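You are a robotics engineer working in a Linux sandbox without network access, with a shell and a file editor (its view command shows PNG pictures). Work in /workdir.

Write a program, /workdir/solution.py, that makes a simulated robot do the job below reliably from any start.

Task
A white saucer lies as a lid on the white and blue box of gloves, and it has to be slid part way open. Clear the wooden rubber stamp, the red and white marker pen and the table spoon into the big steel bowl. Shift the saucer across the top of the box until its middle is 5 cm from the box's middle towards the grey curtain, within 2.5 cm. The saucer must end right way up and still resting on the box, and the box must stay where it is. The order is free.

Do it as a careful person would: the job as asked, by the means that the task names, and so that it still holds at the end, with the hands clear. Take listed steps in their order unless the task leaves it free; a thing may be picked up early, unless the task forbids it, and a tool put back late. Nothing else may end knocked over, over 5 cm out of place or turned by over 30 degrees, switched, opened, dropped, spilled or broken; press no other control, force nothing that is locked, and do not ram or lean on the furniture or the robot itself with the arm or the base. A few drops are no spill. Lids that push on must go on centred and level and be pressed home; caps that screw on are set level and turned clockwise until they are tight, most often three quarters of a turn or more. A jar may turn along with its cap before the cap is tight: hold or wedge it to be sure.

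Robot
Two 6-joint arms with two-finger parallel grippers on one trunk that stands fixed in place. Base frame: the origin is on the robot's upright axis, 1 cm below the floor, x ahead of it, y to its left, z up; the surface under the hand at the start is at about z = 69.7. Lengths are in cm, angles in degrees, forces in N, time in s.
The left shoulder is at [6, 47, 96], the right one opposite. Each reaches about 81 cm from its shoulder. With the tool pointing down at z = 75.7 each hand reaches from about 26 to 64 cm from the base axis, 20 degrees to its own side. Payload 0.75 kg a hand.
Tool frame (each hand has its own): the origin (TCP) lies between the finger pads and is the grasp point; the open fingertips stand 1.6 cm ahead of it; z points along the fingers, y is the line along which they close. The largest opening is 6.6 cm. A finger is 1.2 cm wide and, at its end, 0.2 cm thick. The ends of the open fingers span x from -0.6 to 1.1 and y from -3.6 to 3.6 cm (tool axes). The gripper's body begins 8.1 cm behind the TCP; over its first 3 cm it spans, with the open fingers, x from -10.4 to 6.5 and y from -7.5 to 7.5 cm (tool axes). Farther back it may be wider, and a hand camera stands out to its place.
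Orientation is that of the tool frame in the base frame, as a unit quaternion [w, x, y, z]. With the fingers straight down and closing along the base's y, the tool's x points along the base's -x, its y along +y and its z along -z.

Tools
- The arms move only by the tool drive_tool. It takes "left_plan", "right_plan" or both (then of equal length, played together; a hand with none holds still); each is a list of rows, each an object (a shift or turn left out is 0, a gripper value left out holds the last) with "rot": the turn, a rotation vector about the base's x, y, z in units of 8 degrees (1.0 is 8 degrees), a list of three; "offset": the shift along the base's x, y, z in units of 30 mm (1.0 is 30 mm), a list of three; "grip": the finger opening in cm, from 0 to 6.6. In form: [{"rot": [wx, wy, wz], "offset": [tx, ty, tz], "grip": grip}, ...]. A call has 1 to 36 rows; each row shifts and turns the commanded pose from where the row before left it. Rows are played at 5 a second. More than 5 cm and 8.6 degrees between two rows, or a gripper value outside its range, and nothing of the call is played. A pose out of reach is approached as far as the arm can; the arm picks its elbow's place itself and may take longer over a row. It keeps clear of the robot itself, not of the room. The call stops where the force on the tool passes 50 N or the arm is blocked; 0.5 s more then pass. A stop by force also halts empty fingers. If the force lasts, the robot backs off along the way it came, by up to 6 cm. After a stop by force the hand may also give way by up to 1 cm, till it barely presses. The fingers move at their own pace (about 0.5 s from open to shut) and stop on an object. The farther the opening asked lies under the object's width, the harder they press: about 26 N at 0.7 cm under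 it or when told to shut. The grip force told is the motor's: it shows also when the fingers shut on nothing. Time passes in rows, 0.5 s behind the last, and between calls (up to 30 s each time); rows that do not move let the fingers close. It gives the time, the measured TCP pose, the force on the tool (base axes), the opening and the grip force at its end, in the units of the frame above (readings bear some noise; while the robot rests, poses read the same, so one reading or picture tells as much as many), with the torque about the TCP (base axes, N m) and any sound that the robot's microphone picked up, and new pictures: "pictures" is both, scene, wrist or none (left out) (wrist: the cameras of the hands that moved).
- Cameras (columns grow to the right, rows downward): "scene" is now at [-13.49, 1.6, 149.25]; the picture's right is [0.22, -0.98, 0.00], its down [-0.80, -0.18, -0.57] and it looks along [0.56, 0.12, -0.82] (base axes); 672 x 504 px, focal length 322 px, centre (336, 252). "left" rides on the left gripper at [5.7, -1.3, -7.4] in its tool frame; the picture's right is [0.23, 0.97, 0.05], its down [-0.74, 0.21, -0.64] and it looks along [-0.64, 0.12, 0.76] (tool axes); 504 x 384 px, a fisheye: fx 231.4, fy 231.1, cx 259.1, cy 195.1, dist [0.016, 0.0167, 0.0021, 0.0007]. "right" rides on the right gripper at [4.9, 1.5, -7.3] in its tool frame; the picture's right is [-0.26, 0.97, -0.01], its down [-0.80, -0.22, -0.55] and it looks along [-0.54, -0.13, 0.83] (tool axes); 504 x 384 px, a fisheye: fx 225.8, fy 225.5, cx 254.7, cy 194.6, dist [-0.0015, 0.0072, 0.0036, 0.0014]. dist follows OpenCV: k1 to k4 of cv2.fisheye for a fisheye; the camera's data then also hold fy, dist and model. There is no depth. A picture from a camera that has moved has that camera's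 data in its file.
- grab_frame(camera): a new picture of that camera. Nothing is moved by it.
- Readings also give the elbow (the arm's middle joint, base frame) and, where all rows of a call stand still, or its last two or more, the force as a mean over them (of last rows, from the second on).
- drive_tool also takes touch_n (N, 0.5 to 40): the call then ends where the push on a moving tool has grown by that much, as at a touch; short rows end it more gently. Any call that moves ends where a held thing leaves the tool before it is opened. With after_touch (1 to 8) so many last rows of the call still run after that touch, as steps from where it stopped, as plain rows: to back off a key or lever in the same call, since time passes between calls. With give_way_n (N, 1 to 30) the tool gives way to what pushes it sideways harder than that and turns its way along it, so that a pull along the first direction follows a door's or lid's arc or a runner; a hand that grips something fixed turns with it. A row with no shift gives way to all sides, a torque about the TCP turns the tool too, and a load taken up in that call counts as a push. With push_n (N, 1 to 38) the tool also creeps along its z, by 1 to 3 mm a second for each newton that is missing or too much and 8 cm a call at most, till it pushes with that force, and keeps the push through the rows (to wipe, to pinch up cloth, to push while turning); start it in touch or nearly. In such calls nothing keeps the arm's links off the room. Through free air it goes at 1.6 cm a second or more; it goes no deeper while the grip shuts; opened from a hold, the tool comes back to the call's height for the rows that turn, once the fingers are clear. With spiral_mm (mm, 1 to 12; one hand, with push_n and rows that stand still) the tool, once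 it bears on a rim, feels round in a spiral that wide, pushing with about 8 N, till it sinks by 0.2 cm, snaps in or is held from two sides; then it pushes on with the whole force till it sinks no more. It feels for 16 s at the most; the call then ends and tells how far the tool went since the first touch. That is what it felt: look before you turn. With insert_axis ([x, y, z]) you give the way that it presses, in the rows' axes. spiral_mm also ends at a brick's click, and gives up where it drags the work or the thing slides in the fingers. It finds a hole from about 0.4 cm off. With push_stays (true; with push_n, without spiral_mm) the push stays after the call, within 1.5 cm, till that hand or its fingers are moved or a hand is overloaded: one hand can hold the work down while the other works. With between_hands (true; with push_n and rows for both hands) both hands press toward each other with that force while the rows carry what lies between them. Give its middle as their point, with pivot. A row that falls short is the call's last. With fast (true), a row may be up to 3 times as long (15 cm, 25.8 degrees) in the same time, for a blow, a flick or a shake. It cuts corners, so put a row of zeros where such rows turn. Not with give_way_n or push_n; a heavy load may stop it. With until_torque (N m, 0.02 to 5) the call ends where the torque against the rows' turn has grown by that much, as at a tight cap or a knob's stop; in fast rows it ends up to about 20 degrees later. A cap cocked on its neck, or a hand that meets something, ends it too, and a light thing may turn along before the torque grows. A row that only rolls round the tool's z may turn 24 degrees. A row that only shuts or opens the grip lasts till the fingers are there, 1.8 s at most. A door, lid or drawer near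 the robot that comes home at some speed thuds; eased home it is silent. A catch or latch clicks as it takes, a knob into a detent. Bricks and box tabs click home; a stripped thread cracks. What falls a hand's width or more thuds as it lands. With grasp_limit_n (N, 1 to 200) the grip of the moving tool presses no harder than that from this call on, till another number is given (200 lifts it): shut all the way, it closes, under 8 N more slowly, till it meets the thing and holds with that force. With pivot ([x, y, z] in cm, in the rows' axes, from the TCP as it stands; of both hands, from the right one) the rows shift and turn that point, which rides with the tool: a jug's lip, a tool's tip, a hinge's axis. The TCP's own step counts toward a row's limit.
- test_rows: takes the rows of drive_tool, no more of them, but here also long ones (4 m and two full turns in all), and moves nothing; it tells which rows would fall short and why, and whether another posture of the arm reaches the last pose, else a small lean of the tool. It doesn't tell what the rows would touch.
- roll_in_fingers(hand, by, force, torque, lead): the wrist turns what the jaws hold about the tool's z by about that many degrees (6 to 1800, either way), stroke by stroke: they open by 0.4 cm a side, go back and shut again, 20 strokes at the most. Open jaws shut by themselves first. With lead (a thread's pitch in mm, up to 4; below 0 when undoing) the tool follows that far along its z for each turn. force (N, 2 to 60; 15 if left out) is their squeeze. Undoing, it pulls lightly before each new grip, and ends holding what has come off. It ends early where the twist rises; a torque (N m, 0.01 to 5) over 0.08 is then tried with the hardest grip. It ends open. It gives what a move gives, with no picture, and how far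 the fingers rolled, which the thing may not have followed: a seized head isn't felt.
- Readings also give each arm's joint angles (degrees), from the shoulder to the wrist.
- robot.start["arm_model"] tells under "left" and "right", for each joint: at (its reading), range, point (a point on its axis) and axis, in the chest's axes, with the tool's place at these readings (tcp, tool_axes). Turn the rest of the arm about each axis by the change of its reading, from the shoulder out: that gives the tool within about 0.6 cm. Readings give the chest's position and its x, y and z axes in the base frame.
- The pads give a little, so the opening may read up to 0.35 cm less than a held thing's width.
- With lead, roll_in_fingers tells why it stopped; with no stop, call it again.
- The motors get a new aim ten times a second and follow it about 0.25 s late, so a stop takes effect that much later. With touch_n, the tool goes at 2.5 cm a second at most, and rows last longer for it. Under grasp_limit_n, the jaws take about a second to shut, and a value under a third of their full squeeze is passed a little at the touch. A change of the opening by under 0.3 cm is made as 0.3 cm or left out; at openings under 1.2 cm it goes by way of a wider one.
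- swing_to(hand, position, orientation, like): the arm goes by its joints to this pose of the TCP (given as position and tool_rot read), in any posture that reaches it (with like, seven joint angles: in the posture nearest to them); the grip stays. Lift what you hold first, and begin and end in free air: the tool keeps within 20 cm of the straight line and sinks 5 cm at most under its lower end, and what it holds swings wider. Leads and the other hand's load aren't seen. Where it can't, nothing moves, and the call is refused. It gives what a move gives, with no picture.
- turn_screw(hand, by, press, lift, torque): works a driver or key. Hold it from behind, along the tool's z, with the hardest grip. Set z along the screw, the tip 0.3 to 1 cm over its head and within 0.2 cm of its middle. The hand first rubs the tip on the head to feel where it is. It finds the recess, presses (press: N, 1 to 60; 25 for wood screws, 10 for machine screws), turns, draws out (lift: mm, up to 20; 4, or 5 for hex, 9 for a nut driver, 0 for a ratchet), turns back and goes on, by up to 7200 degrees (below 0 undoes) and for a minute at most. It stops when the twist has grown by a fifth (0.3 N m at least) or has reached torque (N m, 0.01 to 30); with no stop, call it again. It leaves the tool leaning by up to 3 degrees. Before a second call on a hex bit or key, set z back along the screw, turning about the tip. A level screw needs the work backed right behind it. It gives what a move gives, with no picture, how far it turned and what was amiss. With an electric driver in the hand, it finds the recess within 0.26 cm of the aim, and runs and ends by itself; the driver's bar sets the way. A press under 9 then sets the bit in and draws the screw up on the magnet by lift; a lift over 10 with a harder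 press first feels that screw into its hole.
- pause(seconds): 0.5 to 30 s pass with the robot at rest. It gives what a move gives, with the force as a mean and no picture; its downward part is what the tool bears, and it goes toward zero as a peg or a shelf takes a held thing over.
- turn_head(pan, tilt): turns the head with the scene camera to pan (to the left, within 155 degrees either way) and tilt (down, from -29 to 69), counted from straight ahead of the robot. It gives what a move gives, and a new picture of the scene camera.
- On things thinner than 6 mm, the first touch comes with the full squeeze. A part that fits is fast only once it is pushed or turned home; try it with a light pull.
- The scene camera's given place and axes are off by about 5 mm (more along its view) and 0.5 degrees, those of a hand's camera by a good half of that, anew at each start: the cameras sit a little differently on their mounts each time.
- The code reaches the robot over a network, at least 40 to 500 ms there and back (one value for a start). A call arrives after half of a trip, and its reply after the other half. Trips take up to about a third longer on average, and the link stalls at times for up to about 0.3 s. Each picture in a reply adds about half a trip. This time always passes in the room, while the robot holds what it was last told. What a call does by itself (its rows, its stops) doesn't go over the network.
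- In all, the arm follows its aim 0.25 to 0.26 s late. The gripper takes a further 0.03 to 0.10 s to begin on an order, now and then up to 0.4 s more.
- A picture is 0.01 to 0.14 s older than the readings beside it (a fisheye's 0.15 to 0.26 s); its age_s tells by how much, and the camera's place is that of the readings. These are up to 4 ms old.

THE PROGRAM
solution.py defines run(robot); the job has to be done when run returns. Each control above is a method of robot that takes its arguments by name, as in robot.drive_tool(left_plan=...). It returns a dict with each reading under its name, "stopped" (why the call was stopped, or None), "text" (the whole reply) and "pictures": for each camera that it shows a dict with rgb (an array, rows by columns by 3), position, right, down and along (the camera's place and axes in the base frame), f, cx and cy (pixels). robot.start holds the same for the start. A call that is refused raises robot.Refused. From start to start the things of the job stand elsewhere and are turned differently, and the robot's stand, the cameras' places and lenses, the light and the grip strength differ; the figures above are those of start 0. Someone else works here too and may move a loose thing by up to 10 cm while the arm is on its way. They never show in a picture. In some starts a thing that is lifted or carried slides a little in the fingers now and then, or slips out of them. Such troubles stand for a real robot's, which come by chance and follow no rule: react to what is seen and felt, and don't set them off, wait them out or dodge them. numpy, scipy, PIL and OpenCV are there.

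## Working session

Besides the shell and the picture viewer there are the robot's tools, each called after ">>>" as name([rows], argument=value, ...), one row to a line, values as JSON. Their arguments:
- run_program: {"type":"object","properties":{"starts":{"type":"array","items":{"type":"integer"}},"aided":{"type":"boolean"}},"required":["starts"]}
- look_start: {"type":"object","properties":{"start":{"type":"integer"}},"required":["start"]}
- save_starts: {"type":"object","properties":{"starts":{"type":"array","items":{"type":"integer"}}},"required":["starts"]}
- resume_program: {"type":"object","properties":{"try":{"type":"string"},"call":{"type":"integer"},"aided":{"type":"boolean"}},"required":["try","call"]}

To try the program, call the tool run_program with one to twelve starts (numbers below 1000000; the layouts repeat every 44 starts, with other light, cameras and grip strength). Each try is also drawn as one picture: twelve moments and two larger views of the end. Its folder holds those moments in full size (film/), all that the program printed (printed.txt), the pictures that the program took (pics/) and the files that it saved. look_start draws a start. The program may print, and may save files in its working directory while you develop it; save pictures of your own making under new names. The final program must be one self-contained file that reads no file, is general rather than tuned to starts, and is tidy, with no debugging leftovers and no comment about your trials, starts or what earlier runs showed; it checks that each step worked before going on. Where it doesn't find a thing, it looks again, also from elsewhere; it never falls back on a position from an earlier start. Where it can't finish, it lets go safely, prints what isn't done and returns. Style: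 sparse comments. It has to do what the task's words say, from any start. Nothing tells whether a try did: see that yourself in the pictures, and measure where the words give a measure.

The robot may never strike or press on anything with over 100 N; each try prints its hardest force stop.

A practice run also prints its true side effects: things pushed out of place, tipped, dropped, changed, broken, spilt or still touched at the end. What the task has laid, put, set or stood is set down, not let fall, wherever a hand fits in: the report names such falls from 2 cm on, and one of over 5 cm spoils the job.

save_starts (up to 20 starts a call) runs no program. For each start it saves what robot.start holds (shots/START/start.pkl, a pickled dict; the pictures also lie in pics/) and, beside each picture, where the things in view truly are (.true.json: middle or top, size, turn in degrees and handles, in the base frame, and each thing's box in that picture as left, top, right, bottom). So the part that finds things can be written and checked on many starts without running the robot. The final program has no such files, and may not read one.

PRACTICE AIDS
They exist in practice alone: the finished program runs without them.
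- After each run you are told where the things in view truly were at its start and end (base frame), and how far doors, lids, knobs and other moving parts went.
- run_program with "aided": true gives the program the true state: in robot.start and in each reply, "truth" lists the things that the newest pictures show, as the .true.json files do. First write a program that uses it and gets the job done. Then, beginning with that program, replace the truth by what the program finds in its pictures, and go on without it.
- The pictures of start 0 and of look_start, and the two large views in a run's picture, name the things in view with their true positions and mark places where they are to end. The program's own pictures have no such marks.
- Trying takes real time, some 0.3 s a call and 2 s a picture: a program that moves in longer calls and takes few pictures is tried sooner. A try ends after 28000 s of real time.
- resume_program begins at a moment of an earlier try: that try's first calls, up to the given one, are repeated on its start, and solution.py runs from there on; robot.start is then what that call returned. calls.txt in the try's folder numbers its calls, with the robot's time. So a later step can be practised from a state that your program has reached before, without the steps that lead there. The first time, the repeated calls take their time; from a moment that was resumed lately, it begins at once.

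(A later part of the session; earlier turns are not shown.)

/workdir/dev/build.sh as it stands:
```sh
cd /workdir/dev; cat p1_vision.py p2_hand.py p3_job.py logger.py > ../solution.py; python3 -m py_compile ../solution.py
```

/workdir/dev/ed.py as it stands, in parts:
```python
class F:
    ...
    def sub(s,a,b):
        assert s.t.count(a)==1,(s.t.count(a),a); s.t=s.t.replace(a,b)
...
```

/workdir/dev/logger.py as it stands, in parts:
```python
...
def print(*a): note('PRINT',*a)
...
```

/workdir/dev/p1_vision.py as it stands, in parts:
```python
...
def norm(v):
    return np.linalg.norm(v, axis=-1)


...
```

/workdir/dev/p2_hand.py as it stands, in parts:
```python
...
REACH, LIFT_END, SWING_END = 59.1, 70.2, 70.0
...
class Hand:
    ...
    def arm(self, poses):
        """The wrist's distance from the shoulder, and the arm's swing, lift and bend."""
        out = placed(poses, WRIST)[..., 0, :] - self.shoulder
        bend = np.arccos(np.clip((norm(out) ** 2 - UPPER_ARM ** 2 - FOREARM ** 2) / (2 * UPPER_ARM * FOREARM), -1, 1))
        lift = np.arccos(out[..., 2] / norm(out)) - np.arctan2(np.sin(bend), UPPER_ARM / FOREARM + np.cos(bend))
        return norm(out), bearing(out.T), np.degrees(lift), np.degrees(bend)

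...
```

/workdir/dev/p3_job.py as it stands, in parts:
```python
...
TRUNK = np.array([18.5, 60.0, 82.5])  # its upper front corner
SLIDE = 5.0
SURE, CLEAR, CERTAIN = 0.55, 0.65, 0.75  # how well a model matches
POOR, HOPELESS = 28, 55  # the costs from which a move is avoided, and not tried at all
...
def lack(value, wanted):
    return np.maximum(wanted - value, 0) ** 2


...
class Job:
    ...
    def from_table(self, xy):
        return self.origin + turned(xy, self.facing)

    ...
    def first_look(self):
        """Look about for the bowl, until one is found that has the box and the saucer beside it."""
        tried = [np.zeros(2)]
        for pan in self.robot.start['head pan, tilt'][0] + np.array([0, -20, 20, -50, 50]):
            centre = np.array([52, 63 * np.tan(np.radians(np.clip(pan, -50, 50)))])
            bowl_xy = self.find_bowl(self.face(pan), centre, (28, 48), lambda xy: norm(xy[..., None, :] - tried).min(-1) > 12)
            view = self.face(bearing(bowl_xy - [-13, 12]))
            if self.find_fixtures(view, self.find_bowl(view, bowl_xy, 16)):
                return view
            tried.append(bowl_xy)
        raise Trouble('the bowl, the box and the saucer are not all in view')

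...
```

View /workdir/runs/027_start66/film.png

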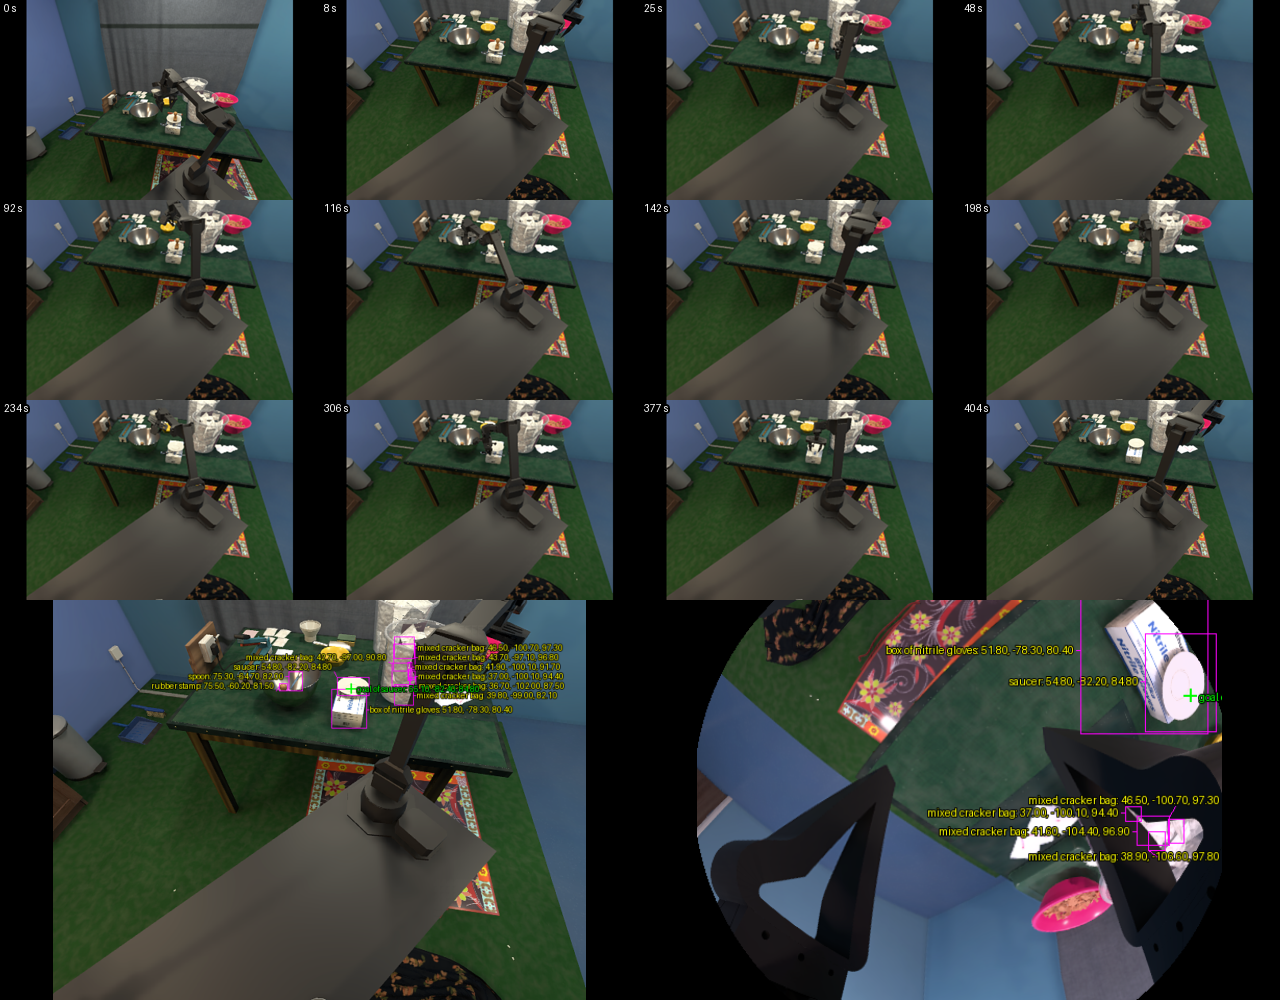

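```bash
cd /workdir/dev; cat ev.py; cat logger.py; python3 - <<'E'
import pickle
L=pickle.load(open('../runs/027_start66/log.pkl','rb'))
print(type(L), len(L), L[0].keys() if isinstance(L[0],dict) else L[0])
E
```

```text
# compact event log: moves of things that are not in a hand, and key notes
import pickle,sys,glob,re,numpy as np
from tl import NM
def events(path,keep):
    L=pickle.load(open(path+'/log.pkl','rb'));n=0;last={};out=[];rd=L[0][2]
    for name,k,r in L:
        if name=='note':
            if r[0] in keep: out.append(f"{n} "+re.sub(r'\[ ','[',re.sub(' +',' ',' '.join(r)))[:keep[r[0]]])
            continue
        if name!='start': n+=1
        if 'left_position' in r: rd=r
        for t in r.get('truth',[]):
            if t['name'] in NM and 'centre' in t:
                nm=NM[t['name']];v=np.r_[t['centre'],t['tilt']/10*(nm!='marker')]
                held=nm in('stamp','marker','spoon') and any(rd[s+'_finger_force']>5 and rd[s+'_opening']>.1 and np.linalg.norm(v[:3]-rd[s+'_position'])<6.5 for s in('left','right'))
                if nm in last and np.abs(v-last[nm]).max()>(0.25 if nm=="box" else 0.6):
                    if not held and not (nm=='saucer' and any('way' in o for o in out) and t['tilt']<2): out.append(f"{n} *{nm} {np.round(v[:3]-last[nm][:3],1).tolist()} t{t['tilt']}".replace(', ',','))
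                    last[nm]=v
                if held or nm not in last: last[nm]=v
                if name=='start' and nm=='box': out.append(f"TRUE {t['size'][0]/20.5:.2f} {t['foot_top_z'][0]}")
    print('==',path.split('/')[-1],' | '.join(out))
K={'PRINT':80,'STOP':100,'SOUND':90,'way':30,'plan':13}
for a in sys.argv[1:]:
    for p in sorted(glob.glob('/workdir/runs/'+a),key=lambda p:int(p.split('start')[-1])): events(p,K)


import pickle
_LOG=[]
def _fmt(a):
    if isinstance(a,Sighting): return f'<{a.model} {a.xy[0]:.1f},{a.xy[1]:.1f} z{a.z:.1f} y{a.yaw:.0f} s{a.score:.2f} m{a.match:.2f}>'
    if isinstance(a,(float,np.floating)): return f'{a:.2f}'
    return str(a)
def note(*a):
    _LOG.append(('note',{},tuple(_fmt(x) for x in a)))
    n=sum(1 for l in _LOG if l[0] not in('note','start'))
    open('notes.txt','a').write(f'{n} '+' '.join(_fmt(x) for x in a)+'\n')
_print=print
def print(*a): note('PRINT',*a)
class Logged:
    def __init__(self, robot):
        self._r=robot; self.start=robot.start; self.Refused=robot.Refused; _LOG.append(('start',{},robot.start))
    def __getattr__(self,n):
        f=getattr(self._r,n)
        def g(**k):
            r=f(**k); _LOG.append((n,k,r))
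            for l in r['text'].split('\n'):
                if 'sound' in l or 'heard' in l: note('SOUND',l)
            if r['stopped'] and 'as much as was asked' not in r['stopped']: note('STOP',r['stopped'])
            return r
        return g
_run=run
DROPS=False
def _drops(L):
    # development only: let each thing fall once after its first lift
    done=set();pick=Job.pick
    def dropping(self,name):
        hand,c=pick(self,name)
        if name not in done:
            done.add(name);note('PRINT','DROP')
            w=hand.held_width;hand.held_width=None
            hand.drive([{'grip':w+0.6},{},{},{}]);hand.held_width=w;hand.grip(0)
            if hand.held_width: note('PRINT','still held',hand.opening)
        return hand,c
    Job.pick=dropping
def run(robot):
    np.set_printoptions(precision=2,suppress=True,linewidth=200)
    L=Logged(robot)
    if DROPS: _drops(L)
    try: _run(L)
    finally: pickle.dump(_LOG,open('log.pkl','wb'))
<class 'list'> 398 ('start', {}, {'stopped': None, 'text': 'clock: 0.0\nleft_position: [30.03, 46.97, 115.66]\nleft_tool_rot: [-0.004, 0.0, 1.0, 0.001]\nleft_contact_force: [0.3, -0.7, -0.1]\nleft_torque: [0.01, 0.05, -0.01]\nleft_opening: 6.6\nleft_finger_force: 0.1\nleft_joint angles: [0.1, -19.4, 0.0, 91.2, -0.1, 108.6, 0.1]\nleft_elbow: [1.71, 47.0, 126.31]\nright_position: [32.85, -49.88, 116.01]\nright_tool_rot: [-0.004, 0.001, 1.0, 0.0]\nright_contact_force: [-0.6, -0.2, -0.4]\nright_torque: [-0.03, -0.04, 0.02]\nright_opening: 6.6\nright_finger_force: 0.1\nright_joint angles: [-6.1, -13.7, 0.0, 85.4, -0.1, 108.8, -6.0]\nright_elbow: [4.69, -46.9, 126.6]\nchest position: [-0.01, 0.01, 96.01]\nchest axes: [[1.0, 0.0, 0.0], [0.0, 1.0, 0.0], [0.0, 0.0, 1.0]]\nhead pan, tilt: [-40.2, 26.9]', 'clock': 0.0, 'left_position': [30.03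, 46.97, 115.66], 'left_tool_rot': [-0.004, 0.0, 1.0, 0.001], 'left_contact_force': [0.3, -0.7, -0.1], 'left_torque': [0.01, 0.05, -0.01], 'left_opening': 6.6, 'left_finger_force': 0.1, 'left_joint angles': [0.1, -19.4, 0.0, 91.2, -0.1, 108.6, 0.1], 'left_elbow': [1.71, 47.0, 126.31], 'right_position': [32.85, -49.88, 116.01], 'right_tool_rot': [-0.004, 0.001, 1.0, 0.0], 'right_contact_force': [-0.6, -0.2, -0.4], 'right_torque': [-0.03, -0.04, 0.02], 'right_opening': 6.6, 'right_finger_force': 0.1, 'right_joint angles': [-6.1, -13.7, 0.0, 85.4, -0.1, 108.8, -6.0], 'right_elbow': [4.69, -46.9, 126.6], 'chest position': [-0.01, 0.01, 96.01], 'chest axes': [[1.0, 0.0, 0.0], [0.0, 1.0, 0.0], [0.0, 0.0, 1.0]], 'head pan, tilt': [-40.2, 26.9], 'truth': [{'name': 'rubber stamp', 'centre': [51.0, -78.9, 88.7], 'size': [6.5, 3.3, 8.2], 'yaw': -51.0, 'tilt': 2, 'foot_top_z': [84.5, 92.9], 'handles': [[51.1, -78.8, 91.0]]}, {'name': 'marker pen', 'centre': [57.4, -85.2, 84.8], 'size': [14.3, 2.2, 1.9], 'yaw': 39.0, 'tilt': 0, 'foot_top_z': [83.9, 85.8]}, {'name': 'spoon', 'centre': [46.8, -70.5, 84.7], 'size': [20.0, 4.2, 1.9], 'yaw': 45.0, 'tilt': 0, 'foot_top_z': [83.7, 85.7], 'handles': [[44.8, -72.5, 84.7]]}, {'name': 'saucer', 'centre': [51.8, -78.3, 84.8], 'size': [13.7, 13.5, 1.9], 'yaw': -51.0, 'tilt': 0, 'foot_top_z': [83.9, 85.8]}, {'name': 'box of nitrile gloves', 'centre': [51.8, -78.3, 80.4], 'size': [22.7, 12.9, 7.0], 'yaw': -51.0, 'tilt': 0, 'foot_top_z': [76.9, 83.9]}], 'pictures': {'scene': {'position': array([-13.47,  -6.12, 153.5 ]), 'right': array([-0.646 , -0.7633,  0.    ]), 'down': array([-0.3449,  0.2919, -0.8921]), 'along': array([ 0.6809, -0.5763, -0.4519]), 'f': 326.9, 'cx': 336.0, 'cy': 252.0, 'age_s': 0.054, 'rgb': array([[[ 95, 113, 155],
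        [ 90, 107, 149],
        [ 89, 107, 147],
        ...,
        [ 95, 136, 152],
        [ 94, 134, 151],
        [ 93, 134, 152]],

       [[ 91, 107, 150],
        [ 91, 107, 149],
        [ 90, 107, 147],
        ...,
        [ 94, 135, 152],
        [ 95, 136, 153],
        [ 96, 136, 153]],

       [[ 93, 108, 151],
        [ 92, 109, 150],
        [ 92, 109, 150],
        ...,
        [ 95, 135, 154],
        [ 95, 136, 153],
        [ 96, 137, 153]],

       ...,

       [[ 49,  74,  36],
        [ 46,  74,  34],
        [ 45,  74,  33],
        ...,
        [ 45,  69,  42],
        [ 43,  65,  52],
        [ 67,  89,  90]],

       [[ 47,  73,  34],
        [ 46,  73,  33],
        [ 44,  73,  32],
        ...,
        [ 46,  72,  39],
        [ 45,  69,  43],
        [ 44,  67,  50]],

       [[ 46,  73,  33],
        [ 45,  73,  33],
        [ 44,  73,  31],
        ...,
        [ 45,  69,  36],
        [ 43,  67,  34],
        [ 46,  71,  39]]], shape=(504, 672, 3), dtype=uint8)}, 'right': {'position': array([ 28.33, -48.42, 122.97]), 'right': array([ 0.2605,  0.9652, -0.0237]), 'down': array([ 0.8023, -0.2027,  0.5615]), 'along': array([ 0.5371, -0.1653, -0.8271]), 'f': 228.8, 'cx': 255.5, 'cy': 184.6, 'fy': 228.6, 'dist': array([-0.0172,  0.0229, -0.0023,  0.0005]), 'model': 'fisheye', 'age_s': 0.208, 'rgb': array([[[0, 0, 0],
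        [0, 0, 0],
        [0, 0, 0],
        ...,
        [1, 1, 2],
        [0, 1, 1],
        [0, 0, 0]],

       [[0, 1, 1],
        [0, 0, 0],
        [0, 0, 0],
        ...,
        [1, 1, 1],
        [1, 1, 0],
        [1, 0, 0]],

       [[0, 1, 1],
        [0, 0, 0],
        [0, 0, 0],
        ...,
        [1, 1, 1],
        [0, 0, 0],
        [0, 0, 0]],

       ...,

       [[1, 0, 0],
        [1, 0, 0],
        [0, 0, 0],
        ...,
        [0, 0, 0],
        [0, 0, 0],
        [0, 0, 0]],

       [[1, 0, 0],
        [1, 0, 1],
        [1, 1, 1],
        ...,
        [0, 1, 1],
        [0, 0, 0],
        [0, 0, 0]],

       [[2, 1, 1],
        [1, 0, 0],
        [2, 1, 2],
        ...,
        [0, 1, 0],
        [0, 1, 0],
        [0, 0, 0]]], shape=(384, 504, 3), dtype=uint8)}, 'left': {'position': array([ 24.39,  45.5 , 122.99]), 'right': array([-0.2931,  0.9558, -0.0218]), 'down': array([0.7741, 0.2506, 0.5813]), 'along': array([ 0.5611,  0.1536, -0.8133]), 'f': 230.8, 'cx': 255.3, 'cy': 187.9, 'fy': 230.5, 'dist': array([-0.0154,  0.0136,  0.    , -0.0002]), 'model': 'fisheye', 'age_s': 0.238, 'rgb': array([[[0, 0, 0],
        [0, 0, 0],
        [0, 0, 0],
        ...,
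        [1, 1, 1],
        [1, 1, 1],
        [1, 2, 2]],

       [[1, 1, 1],
        [0, 0, 0],
        [0, 0, 0],
        ...,
        [1, 0, 1],
        [0, 0, 1],
        [0, 0, 1]],

       [[1, 1, 1],
        [0, 0, 1],
        [0, 0, 0],
        ...,
        [1, 0, 0],
        [0, 0, 0],
        [0, 0, 0]],

       ...,

       [[1, 2, 1],
        [0, 0, 1],
        [0, 0, 0],
        ...,
        [0, 0, 0],
        [0, 0, 0],
        [0, 0, 0]],

       [[0, 0, 0],
        [1, 0, 1],
        [1, 0, 0],
        ...,
        [1, 1, 1],
        [0, 0, 0],
        [0, 0, 0]],

       [[0, 0, 0],
        [1, 0, 1],
        [0, 0, 0],
        ...,
        [1, 2, 1],
        [0, 1, 0],
        [0, 0, 0]]], shape=(384, 504, 3), dtype=uint8)}}, 'arm_model': {'left': {'at': [0.11, -19.35, 0.0, 91.2, -0.06, 108.61, 0.06], 'range': [[-175.0, 175.0], [-104.0, 70.0], [0.0, 0.0], [2.0, 178.0], [-175.0, 175.0], [-105.0, 126.0], [-175.0, 175.0]], 'point': [[6.0, 47.0, -4.8], [6.0, 47.0, 0.0], [6.0, 47.0, 0.0], [1.68, 47.01, 30.28], [20.68, 46.97, 36.51], [30.18, 46.95, 39.62], [30.1, 46.96, 29.15]], 'axis': [[0.0, 0.0, -1.0], [0.0019, 1.0, 0.0], [0.0, 0.0, 0.0], [0.0019, 1.0, 0.0], [-0.9502, 0.0018, -0.3115], [0.0016, 1.0, 0.001], [0.008, -0.001, 1.0]], 'slides': [False, False, False, False, False, False, False], 'tcp': [30.03, 46.97, 19.65], 'tool_axes': [[-1.0, -0.0002, 0.0072], [-0.0002, 1.0, 0.001], [-0.0072, 0.001, -1.0]]}, 'right': {'at': [-6.06, -13.7, 0.0, 85.41, -0.07, 108.78, -5.99], 'range': [[-175.0, 175.0], [-104.0, 70.0], [0.0, 0.0], [2.0, 178.0], [-175.0, 175.0], [-105.0, 126.0], [-175.0, 175.0]], 'point': [[6.0, -47.0, -4.81], [6.0, -47.0, 0.0], [6.0, -47.0, 0.0], [4.69, -46.86, 30.56], [23.57, -48.87, 36.83], [33.01, -49.87, 39.97], [32.92, -49.87, 29.5]], 'axis':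 [[0.0, 0.0, 1.0], [0.1056, 0.9944, 0.0], [0.0, 0.0, 0.0], [0.1056, 0.9944, 0.0], [0.9442, -0.1002, 0.3138], [0.106, 0.9944, -0.0012], [-0.0086, -0.0003, -1.0]], 'slides': [False, False, False, False, False, False, False], 'tcp': [32.85, -49.87, 20.0], 'tool_axes': [[-1.0, 0.0024, 0.0078], [0.0024, 1.0, -0.0003], [-0.0078, -0.0003, -1.0]]}}})
```

```bash
cd /workdir/dev; python3 - <<'E'
import pickle
L=pickle.load(open('../runs/027_start66/log.pkl','rb'))
n=0;last={}
for name,k,r in L:
    if name=='note': continue
    if name!='start': n+=1
    for t in r.get('truth',[]):
        if t['name'] in('marker pen','spoon','rubber stamp') or 'bowl' in t['name']:
            last[t['name']]=(n,t.get('centre'),t.get('tilt'))
for k,v in last.items(): print(k,v)
E
awk 'length>120{print FILENAME": "FNR": "$0}' p1_vision.py p2_hand.py p3_job.py; cat ed.py
```

```text
rubber stamp (175, [75.5, -60.2, 81.5], 0)
marker pen (150, [73.4, -63.6, 79.5], 113)
spoon (175, [75.3, -64.7, 82.0], 21)
steel mixing bowl (169, [74.5, -63.2, 83.5], 0)
small yellow bowl (142, [86.0, -100.2, 79.4], 0)
mixing bowl (150, None, None)
p3_job.py: 200:             bowl_xy = self.find_bowl(self.face(pan), centre, (28, 48), lambda xy: norm(xy[..., None, :] - tried).min(-1) > 12)
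p3_job.py: 300:         spots = self.from_table([(-4, 0), (-16, 4), (-16, -16), (0, -16), (16, -4), (-16, 26), (0, 16), (0, 34), (16, 18)])
p3_job.py: 496:             plans.append((cost + (0 if hand is self.placer else 2.2 + 0.5 * onward) + self.reluctance[hand], hand, choice))
p3_job.py: 690:             reach = np.minimum(3.5 * lack(-out, 0.9), 2) + 3.5 * lack(-across, 0.9) + 50 * lack(-hand.arm(poses)[0], -REACH)
class F:
    def __init__(s,p): s.p='/workdir/dev/'+p; s.t=open(s.p).read()
    def __enter__(s): return s
    def __exit__(s,e,*a):
        if e is None: open(s.p,'w').write(s.t)
    def sub(s,a,b):
        assert s.t.count(a)==1,(s.t.count(a),a); s.t=s.t.replace(a,b)
    def between(s,a,b,new):
        i=s.t.index(a);j=s.t.index(b,i) if b else len(s.t);s.t=s.t[:i]+new+s.t[j:]
```

```bash
cd /workdir/dev; for p in p1_vision p2_hand p3_job; do cp $p.py ${p}_027.py; done; python3 - <<'E'
from ed import F
with F('p3_job.py') as f:
    f.sub("""        tried = [np.zeros(2)]
        for pan in""","""        def untried(xy):
            return norm(xy[..., None, :] - tried).min(-1) > 12

        tried = [np.zeros(2)]
        for pan in""")
    f.sub("(28, 48), lambda xy: norm(xy[..., None, :] - tried).min(-1) > 12)","(28, 48), untried)")
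    f.sub("spots = self.from_table([(-4, 0), (-16, 4), (-16, -16), (0, -16), (16, -4), (-16, 26), (0, 16), (0, 34), (16, 18)])","spots = self.from_table(LOOKOUTS)")
    f.sub("SLIDE = 5.0\n","LOOKOUTS = (-4, 0), (-16, 4), (-16, -16), (0, -16), (16, -4), (-16, 26), (0, 16), (0, 34), (16, 18)\nSLIDE = 5.0\n")
    f.sub("""            plans.append((cost + (0 if hand is self.placer else 2.2 + 0.5 * onward) + self.reluctance[hand], hand, choice))
""","""            handing_over = 0 if hand is self.placer else 2.2 + 0.5 * onward
            plans.append((cost + handing_over + self.reluctance[hand], hand, choice))
""")
    f.sub("""            reach = np.minimum(3.5 * lack(-out, 0.9), 2) + 3.5 * lack(-across, 0.9) + 50 * lack(-hand.arm(poses)[0], -REACH)
""","""            stretch = hand.arm(poses)[0]
            reach = np.minimum(3.5 * lack(-out, 0.9), 2) + 3.5 * lack(-across, 0.9) + 50 * lack(-stretch, -REACH)
""")
E
sh build.sh; awk 'length>120' p1_vision.py p2_hand.py p3_job.py
```

```text
(no output)
```

>>> run_program(starts=[109,110,153,154,70,47,52,57], aided=true)

```text
start 109: the program ran to its end; ended at 2173 s after 626 calls; force stops 0; side effects: none; picture: runs/028_start109/film.png
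truly, at the start (base frame, cm): rubber stamp middle [36.4, -7.6, 83.5], turned -45.0 degrees; mixing bowl top [62.2, 15.2, 72.8], turned -163.0 degrees; marker pen middle [43.0, -13.0, 79.9], turned 45.0 degrees; spoon middle [30.7, -0.8, 79.8], turned -137.0 degrees; saucer middle [37.1, -7.0, 79.9], turned -45.0 degrees; box of nitrile gloves middle [37.1, -7.0, 75.7], turned -45.0 degrees; mixed cracker bag middle [38.0, -32.7, 91.2], turned -155.0 degrees; mixed cracker bag middle [40.9, -35.8, 91.8], turned 144.0 degrees; mixed cracker bag middle [31.9, -36.1, 88.9], turned -122.0 degrees; mixed cracker bag middle [36.5, -39.6, 91.2], turned -136.0 degrees; mixed cracker bag middle [34.3, -42.0, 92.1], turned 109.0 degrees; mixed cracker bag middle [36.9, -32.6, 85.5], turned -168.0 degrees; mixed cracker bag middle [36.5, -35.6, 86.4], turned -124.0 degrees; mixed cracker bag middle [45.9, -34.5, 89.1], turned 148.0 degrees; mixed cracker bag middle [45.4, -43.3, 93.6], turned -47.0 degrees; mixed cracker bag middle [45.5, -39.9, 89.5], turned -28.0 degrees
truly, at the end (base frame, cm): rubber stamp middle [62.6, 15.5, 76.7], turned 20.0 degrees; mixing bowl top [62.2, 15.2, 72.8], turned -163.0 degrees; marker pen middle [61.1, 16.2, 75.4], turned 49.0 degrees; spoon middle [26.2, -4.3, 78.8], turned -136.0 degrees; saucer middle [36.0, -8.3, 79.9], turned -50.0 degrees; box of nitrile gloves middle [37.1, -7.0, 75.7], turned -45.0 degrees; mixed cracker bag middle [34.3, -42.0, 92.1], turned 109.0 degrees; mixed cracker bag middle [36.5, -39.6, 91.2], turned -136.0 degrees; mixed cracker bag middle [34.5, -49.0, 90.4], turned 15.0 degrees; mixed cracker bag middle [38.6, -44.7, 91.0], turned -42.0 degrees; mixed cracker bag middle [31.9, -36.1, 88.9],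 turned -122.0 degrees; mixed cracker bag middle [30.8, -43.6, 87.7], turned -85.0 degrees; mixed cracker bag middle [37.5, -39.9, 89.3], turned 107.0 degrees; mixed cracker bag middle [41.3, -47.2, 92.1], turned 99.0 degrees; mixed cracker bag middle [45.4, -43.3, 93.6], turned -47.0 degrees; mixed cracker bag middle [38.0, -32.7, 91.2], turned -155.0 degrees
truly, parts that move: sealer timer dial turns from -120 (shut) to 120 (open) degrees: -85.7 at the start, -85.7 to -85.7 on the way, -85.7 at the end

start 110: the program ran to its end; ended at 399 s after 173 calls; force stops 0; side effects: none; picture: runs/028_start110/film.png
truly, at the start (base frame, cm): rubber stamp middle [51.1, -78.8, 88.7], turned -51.0 degrees; marker pen middle [57.4, -85.2, 84.8], turned 39.0 degrees; spoon middle [46.8, -70.5, 84.7], turned 45.0 degrees; saucer middle [51.8, -78.3, 84.8], turned -51.0 degrees; box of nitrile gloves middle [51.8, -78.3, 80.4], turned -51.0 degrees
truly, at the end (base frame, cm): marker pen middle [76.6, -63.6, 80.5], turned 82.0 degrees; spoon middle [74.1, -68.0, 83.8], turned 137.0 degrees; saucer middle [54.8, -82.4, 84.8], turned -45.0 degrees; box of nitrile gloves middle [51.8, -78.3, 80.4], turned -51.0 degrees; mixed cracker bag middle [37.0, -100.1, 94.4], turned -128.0 degrees; mixed cracker bag middle [43.7, -97.1, 96.8], turned -160.0 degrees; mixed cracker bag middle [39.0, -106.6, 97.8], turned 103.0 degrees; mixed cracker bag middle [41.6, -104.4, 96.9], turned -145.0 degrees; mixed cracker bag middle [41.9, -100.1, 91.7], turned -129.0 degrees; mixed cracker bag middle [42.7, -97.0, 90.8], turned -174.0 degrees; mixed cracker bag middle [36.7, -102.0, 87.5], turned -134.0 degrees; mixed cracker bag middle [46.5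, -100.7, 97.3], turned 137.0 degrees; mixed cracker bag middle [39.8, -99.0, 82.1], turned -148.0 degrees
truly, parts that move: sealer timer dial turns from -120 (shut) to 120 (open) degrees: -85.7 at the start, -85.7 to -85.7 on the way, -85.7 at the end; sealer arm turns from -22 (shut) to 0 (open) degrees: -22 at the start, -22 to -22 on the way, -22 at the end

start 153: the program ran to its end; ended at 1082 s after 403 calls; force stops 0; side effects: none; picture: runs/028_start153/film.png
truly, at the start (base frame, cm): rubber stamp middle [40.8, -11.5, 77.0], turned -45.0 degrees; mixing bowl top [64.5, 9.5, 67.1], turned -163.0 degrees; marker pen middle [46.8, -16.6, 73.6], turned 45.0 degrees; spoon middle [35.4, -5.3, 73.5], turned -137.0 degrees; saucer middle [41.3, -11.0, 73.6], turned -45.0 degrees; box of nitrile gloves middle [41.3, -11.0, 69.8], turned -45.0 degrees; mixed cracker bag middle [42.0, -34.7, 84.1], turned -155.0 degrees; mixed cracker bag middle [44.8, -37.5, 84.6], turned 144.0 degrees; mixed cracker bag middle [40.7, -41.1, 84.0], turned -137.0 degrees; mixed cracker bag middle [36.5, -37.8, 82.0], turned -122.0 degrees; mixed cracker bag middle [38.7, -43.3, 85.0], turned 109.0 degrees; mixed cracker bag middle [41.1, -34.6, 78.8], turned -168.0 degrees; mixed cracker bag middle [40.7, -37.3, 79.6], turned -124.0 degrees; mixed cracker bag middle [47.4, -44.1, 86.8], turned -41.0 degrees; mixed cracker bag middle [49.4, -36.4, 82.1], turned 147.0 degrees; mixed cracker bag middle [42.6, -45.7, 83.9], turned -42.0 degrees
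truly, at the end (base frame, cm): rubber stamp middle [63.1, 15.7, 70.7], turned 5.0 degrees; mixing bowl top [62.5, 13.3, 67.1], turned -154.0 degrees; spoon middle [61.7, 16.2, 71.4], turned -102.0 degrees; saucer middle [45.0, -14.5, 73.6], turned -46.0 degrees; box of nitrile gloves middle [41.4, -11.1, 69.8], turned -45.0 degrees; mixed cracker bag middle [38.7, -43.3, 85.0], turned 109.0 degrees; mixed cracker bag middle [40.7, -41.1, 84.0], turned -137.0 degrees; mixed cracker bag middle [38.9, -49.7, 83.3], turned 14.0 degrees; mixed cracker bag middle [47.4, -44.1, 86.8], turned -41.0 degrees; mixed cracker bag middle [42.6, -45.7, 83.9], turned -42.0 degrees; mixed cracker bag middle [36.5, -37.8, 82.0], turned -122.0 degrees; mixed cracker bag middle [35.4, -44.7, 80.8], turned -85.0 degrees; mixed cracker bag middle [42.0, -34.7, 84.1], turned -155.0 degrees; mixed cracker bag middle [41.6, -41.3, 82.2], turned 107.0 degrees; mixed cracker bag middle [45.2, -47.9, 85.0], turned 105.0 degrees; mixed cracker bag middle [44.8, -37.5, 84.6], turned 144.0 degrees
truly, parts that move: sealer timer dial turns from -120 (shut) to 120 (open) degrees: -85.7 at the start, -85.7 to -85.7 on the way, -85.7 at the end; sealer arm turns from -22 (shut) to 0 (open) degrees: -22 at the start, -22 to -22 on the way, -22 at the end

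start 154: the program ran to its end; ended at 527 s after 235 calls; force stops 0; side effects: none; picture: runs/028_start154/film.png
truly, at the start (base frame, cm): rubber stamp middle [51.1, -78.8, 88.7], turned -51.0 degrees; marker pen middle [57.4, -85.2, 84.8], turned 39.0 degrees; spoon middle [46.8, -70.5, 84.7], turned 45.0 degrees; saucer middle [51.8, -78.3, 84.8], turned -51.0 degrees; box of nitrile gloves middle [51.8, -78.3, 80.4], turned -51.0 degrees
truly, at the end (base frame, cm): marker pen middle [71.0, -61.2, 80.7], turned 78.0 degrees; spoon middle [71.8, -64.2, 82.5], turned 45.0 degrees; saucer middle [54.8, -82.1, 84.8], turned -53.0 degrees; box of nitrile gloves middle [51.8, -78.3, 80.4], turned -51.0 degrees; mixed cracker bag middle [37.0, -100.1, 94.4], turned -128.0 degrees; mixed cracker bag middle [43.7, -97.1, 96.8], turned -160.0 degrees; mixed cracker bag middle [39.0, -106.6, 97.8], turned 103.0 degrees; mixed cracker bag middle [41.6, -104.4, 96.9], turned -145.0 degrees; mixed cracker bag middle [41.9, -100.1, 91.7], turned -129.0 degrees; mixed cracker bag middle [42.7, -97.0, 90.8], turned -174.0 degrees; mixed cracker bag middle [36.7, -102.0, 87.5], turned -134.0 degrees; mixed cracker bag middle [46.5, -100.7, 97.3], turned 137.0 degrees; mixed cracker bag middle [39.8, -99.0, 82.1], turned -148.0 degrees
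truly, parts that move: sealer timer dial turns from -120 (shut) to 120 (open) degrees: -85.7 at the start, -85.7 to -85.7 on the way, -85.7 at the end; sealer arm turns from -22 (shut) to 0 (open) degrees: -22 at the start, -22 to -22 on the way, -22 at the end

start 70: the program ran to its end; ended at 551 s after 246 calls; force stops 0; side effects: none; picture: runs/028_start70/film.png
truly, at the start (base frame, cm): rubber stamp middle [47.8, -6.9, 85.9], turned -6.0 degrees; mixing bowl top [47.9, 15.9, 74.7], turned -23.0 degrees; marker pen middle [56.6, -7.2, 82.1], turned 84.0 degrees; spoon middle [38.7, -4.6, 82.0], turned -96.0 degrees; saucer middle [47.8, -6.3, 82.1], turned -6.0 degrees; box of nitrile gloves middle [47.8, -6.3, 77.7], turned -6.0 degrees; mixed cracker bag middle [49.6, -30.2, 93.9], turned -115.0 degrees; mixed cracker bag middle [54.1, -30.8, 94.4], turned -177.0 degrees; mixed cracker bag middle [47.0, -37.0, 91.5], turned -83.0 degrees; mixed cracker bag middle [48.8, -30.9, 88.0], turned -129.0 degrees; mixed cracker bag middle [53.3, -36.7, 94.0], turned -101.0 degrees; mixed cracker bag middle [50.4, -33.6, 88.8], turned -85.0 degrees; mixed cracker bag middle [57.3, -26.5, 91.7], turned -173.0 degrees; mixed cracker bag middle [52.9, -40.2, 94.9], turned 147.0 degrees; mixed cracker bag middle [55.0, -27.1, 85.4], turned -148.0 degrees; mixed cracker bag middle [60.4, -31.1, 92.1], turned 12.0 degrees
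truly, at the end (base frame, cm): rubber stamp middle [49.9, 20.1, 78.8], turned -40.0 degrees; mixing bowl top [47.5, 20.8, 74.7], turned -22.0 degrees; marker pen middle [45.4, 20.2, 77.0], turned 69.0 degrees; spoon middle [47.2, 23.4, 79.3], turned -82.0 degrees; saucer middle [52.6, -6.9, 82.1], turned 3.0 degrees; box of nitrile gloves middle [48.8, -7.4, 77.7], turned -6.0 degrees; mixed cracker bag middle [47.0, -37.0, 91.5], turned -83.0 degrees; mixed cracker bag middle [52.9, -40.2, 94.9], turned 147.0 degrees; mixed cracker bag middle [49.6, -30.2, 93.9], turned -115.0 degrees; mixed cracker bag middle [53.3, -36.7, 94.0], turned -101.0 degrees; mixed cracker bag middle [51.1, -43.8, 90.2], turned -46.0 degrees; mixed cracker bag middle [50.4, -33.6, 88.8], turned -85.0 degrees; mixed cracker bag middle [54.0, -36.3, 91.9], turned 146.0 degrees; mixed cracker bag middle [54.1, -30.8, 94.4], turned -177.0 degrees; mixed cracker bag middle [48.8, -30.9, 88.0], turned -129.0 degrees; mixed cracker bag middle [48.1, -38.5, 84.8], turned -89.0 degrees
truly, parts that move: sealer timer dial turns from -120 (shut) to 120 (open) degrees: -85.7 at the start, -85.7 to -85.7 on the way, -85.7 at the end; sealer arm turns from -22 (shut) to 0 (open) degrees: -22 at the start, -22 to -22 on the way, -22 at the end

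start 47: the program ran to its end; ended at 643 s after 309 calls; force stops 0; side effects: none; picture: runs/028_start47/film.png
truly, at the start (base frame, cm): rubber stamp middle [51.3, -13.7, 80.0], turned -1.0 degrees; mixing bowl top [42.7, 11.9, 69.5], turned -20.0 degrees; marker pen middle [59.6, -13.1, 76.4], turned 89.0 degrees; spoon middle [42.7, -14.0, 76.3], turned -80.0 degrees; saucer middle [51.3, -12.9, 76.4], turned -1.0 degrees; box of nitrile gloves middle [51.3, -12.9, 72.3], turned -1.0 degrees; mixed cracker bag middle [47.6, -30.7, 87.4], turned -111.0 degrees; mixed cracker bag middle [51.8, -31.0, 88.0], turned -173.0 degrees; steel mixing bowl middle [42.7, 11.9, 75.2], turned -20.0 degrees; mixed cracker bag middle [54.4, -26.7, 85.3], turned -168.0 degrees; mixed cracker bag middle [51.4, -36.5, 87.5], turned -96.0 degrees; mixed cracker bag middle [45.6, -37.2, 85.2], turned -78.0 degrees; mixed cracker bag middle [46.8, -31.4, 81.9], turned -124.0 degrees; mixed cracker bag middle [48.5, -33.7, 82.7], turned -80.0 degrees; mixed cracker bag middle [51.4, -39.7, 88.3], turned 151.0 degrees; mixed cracker bag middle [52.1, -36.1, 85.6], turned 151.0 degrees
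truly, at the end (base frame, cm): rubber stamp middle [42.8, 10.8, 73.3], turned 8.0 degrees; mixing bowl top [41.4, 12.7, 69.5], turned -20.0 degrees; marker pen middle [40.5, 12.9, 71.4], turned -172.0 degrees; spoon middle [41.0, 10.2, 73.8], turned 80.0 degrees; saucer middle [56.5, -13.2, 76.4], turned 1.0 degrees; box of nitrile gloves middle [51.8, -12.8, 72.3], turned -2.0 degrees; mixed cracker bag middle [45.6, -37.2, 85.2], turned -78.0 degrees; mixed cracker bag middle [51.4, -39.7, 88.3], turned 151.0 degrees; mixed cracker bag middle [47.6, -30.7, 87.4], turned -111.0 degrees; mixed cracker bag middle [51.4, -36.5, 87.5], turned -96.0 degrees; mixed cracker bag middle [51.8, -31.0, 88.0], turned -173.0 degrees; mixed cracker bag middle [49.9, -43.2, 84.0], turned -41.0 degrees; mixed cracker bag middle [52.1, -36.1, 85.6], turned 151.0 degrees; mixed cracker bag middle [48.5, -33.7, 82.7], turned -80.0 degrees; mixed cracker bag middle [46.8, -31.4, 81.9], turned -124.0 degrees; mixed cracker bag middle [56.1, -38.7, 87.2], turned 2.0 degrees
truly, parts that move: sealer timer dial turns from -120 (shut) to 120 (open) degrees: -85.7 at the start, -85.7 to -85.7 on the way, -85.7 at the end; sealer arm turns from -22 (shut) to 0 (open) degrees: -22 at the start, -22 to -22 on the way, -22 at the end

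start 52: the program ran to its end; ended at 356 s after 166 calls; force stops 0; side effects: none; picture: runs/028_start52/film.png
truly, at the start (base frame, cm): rubber stamp middle [35.1, -7.0, 85.9], turned -1.0 degrees; mixing bowl top [43.6, 17.4, 74.8], turned 9.0 degrees; marker pen middle [43.9, -6.5, 82.2], turned 89.0 degrees; spoon middle [25.9, -6.4, 82.1], turned -86.0 degrees; saucer middle [35.1, -6.4, 82.2], turned -1.0 degrees; box of nitrile gloves middle [35.1, -6.4, 77.8], turned -1.0 degrees; mixed cracker bag middle [48.8, -28.3, 93.9], turned -110.0 degrees; steel mixing bowl middle [43.6, 17.4, 80.9], turned 9.0 degrees; mixed cracker bag middle [53.2, -28.4, 94.5], turned -173.0 degrees; mixed cracker bag middle [46.8, -35.2, 91.6], turned -77.0 degrees; mixed cracker bag middle [48.0, -29.0, 88.0], turned -124.0 degrees; mixed cracker bag middle [53.0, -34.4, 94.0], turned -95.0 degrees; mixed cracker bag middle [56.0, -23.8, 91.7], turned -167.0 degrees; mixed cracker bag middle [49.9, -31.5, 88.9], turned -79.0 degrees; mixed cracker bag middle [53.0, -37.8, 94.9], turned 152.0 degrees; mixed cracker bag middle [53.8, -24.6, 85.5], turned -142.0 degrees
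truly, at the end (base frame, cm): rubber stamp middle [45.7, 17.2, 78.9], turned 44.0 degrees; mixing bowl top [43.6, 17.3, 74.8], turned 10.0 degrees; marker pen middle [41.7, 16.4, 77.1], turned 80.0 degrees; spoon middle [42.0, 18.0, 79.6], turned -63.0 degrees; saucer middle [40.9, -6.2, 82.2], turned 4.0 degrees; box of nitrile gloves middle [35.5, -6.5, 77.8], turned -2.0 degrees; mixed cracker bag middle [46.8, -35.2, 91.6], turned -77.0 degrees; mixed cracker bag middle [53.0, -37.8, 94.9], turned 152.0 degrees; mixed cracker bag middle [48.8, -28.3, 93.9], turned -110.0 degrees; mixed cracker bag middle [53.0, -34.4, 94.0], turned -95.0 degrees; mixed cracker bag middle [51.5, -41.6, 90.3], turned -41.0 degrees; mixed cracker bag middle [49.9, -31.5, 88.9], turned -79.0 degrees; mixed cracker bag middle [53.2, -28.4, 94.5], turned -173.0 degrees; mixed cracker bag middle [53.8, -33.9, 91.9], turned 151.0 degrees; mixed cracker bag middle [48.0, -29.0, 88.0], turned -124.0 degrees; mixed cracker bag middle [48.0, -36.6, 84.8], turned -84.0 degrees
truly, parts that move: sealer arm turns from -22 (shut) to 0 (open) degrees: -22 at the start, -22 to -22 on the way, -22 at the end; sealer timer dial turns from -120 (shut) to 120 (open) degrees: -85.7 at the start, -85.7 to -85.7 on the way, -85.7 at the end

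start 57: the program ran to its end; ended at 633 s after 276 calls; force stops 0; side effects: none; picture: runs/028_start57/film.png
truly, at the start (base frame, cm): rubber stamp middle [39.1, -19.8, 80.1], turned -7.0 degrees; mixing bowl top [46.3, 5.9, 69.7], turned 5.0 degrees; marker pen middle [47.4, -19.9, 76.6], turned 83.0 degrees; spoon middle [30.3, -18.4, 76.4], turned 85.0 degrees; saucer middle [39.2, -18.9, 76.6], turned -7.0 degrees; box of nitrile gloves middle [39.2, -18.9, 72.5], turned -7.0 degrees; steel mixing bowl middle [46.3, 5.9, 75.4], turned 5.0 degrees; mixed cracker bag middle [45.7, -35.9, 87.6], turned -117.0 degrees; mixed cracker bag middle [49.8, -36.5, 88.1], turned -178.0 degrees; mixed cracker bag middle [43.2, -42.1, 85.4], turned -83.0 degrees; mixed cracker bag middle [49.1, -42.0, 87.8], turned -102.0 degrees; mixed cracker bag middle [44.9, -36.5, 82.0], turned -130.0 degrees; mixed cracker bag middle [52.9, -32.5, 85.5], turned -174.0 degrees; mixed cracker bag middle [48.6, -45.2, 88.5], turned 146.0 degrees; mixed cracker bag middle [46.3, -39.0, 82.9], turned -85.0 degrees; mixed cracker bag middle [49.7, -41.6, 85.7], turned 145.0 degrees
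truly, at the end (base frame, cm): rubber stamp middle [45.7, 6.6, 73.5], turned 30.0 degrees; mixing bowl top [45.7, 5.0, 69.7], turned 4.0 degrees; marker pen middle [45.6, 4.8, 72.2], turned 150.0 degrees; spoon middle [42.7, 4.9, 74.6], turned 84.0 degrees; saucer middle [44.0, -19.7, 76.6], turned -9.0 degrees; box of nitrile gloves middle [39.1, -18.9, 72.5], turned -7.0 degrees; mixed cracker bag middle [43.2, -42.1, 85.4], turned -83.0 degrees; mixed cracker bag middle [48.6, -45.2, 88.5], turned 146.0 degrees; mixed cracker bag middle [45.7, -35.9, 87.6], turned -117.0 degrees; mixed cracker bag middle [49.1, -42.0, 87.8], turned -102.0 degrees; mixed cracker bag middle [49.8, -36.5, 88.1], turned -178.0 degrees; mixed cracker bag middle [49.7, -41.6, 85.7], turned 145.0 degrees; mixed cracker bag middle [46.3, -39.0, 82.9], turned -85.0 degrees; mixed cracker bag middle [46.8, -48.5, 84.1], turned -47.0 degrees; mixed cracker bag middle [44.9, -36.5, 82.0], turned -130.0 degrees; mixed cracker bag middle [56.3, -40.2, 90.5], turned -3.0 degrees
truly, parts that move: sealer timer dial turns from -120 (shut) to 120 (open) degrees: -85.7 at the start, -85.7 to -85.7 on the way, -85.7 at the end; sealer arm turns from -22 (shut) to 0 (open) degrees: -22 at the start, -22 to -22 on the way, -22 at the end
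```

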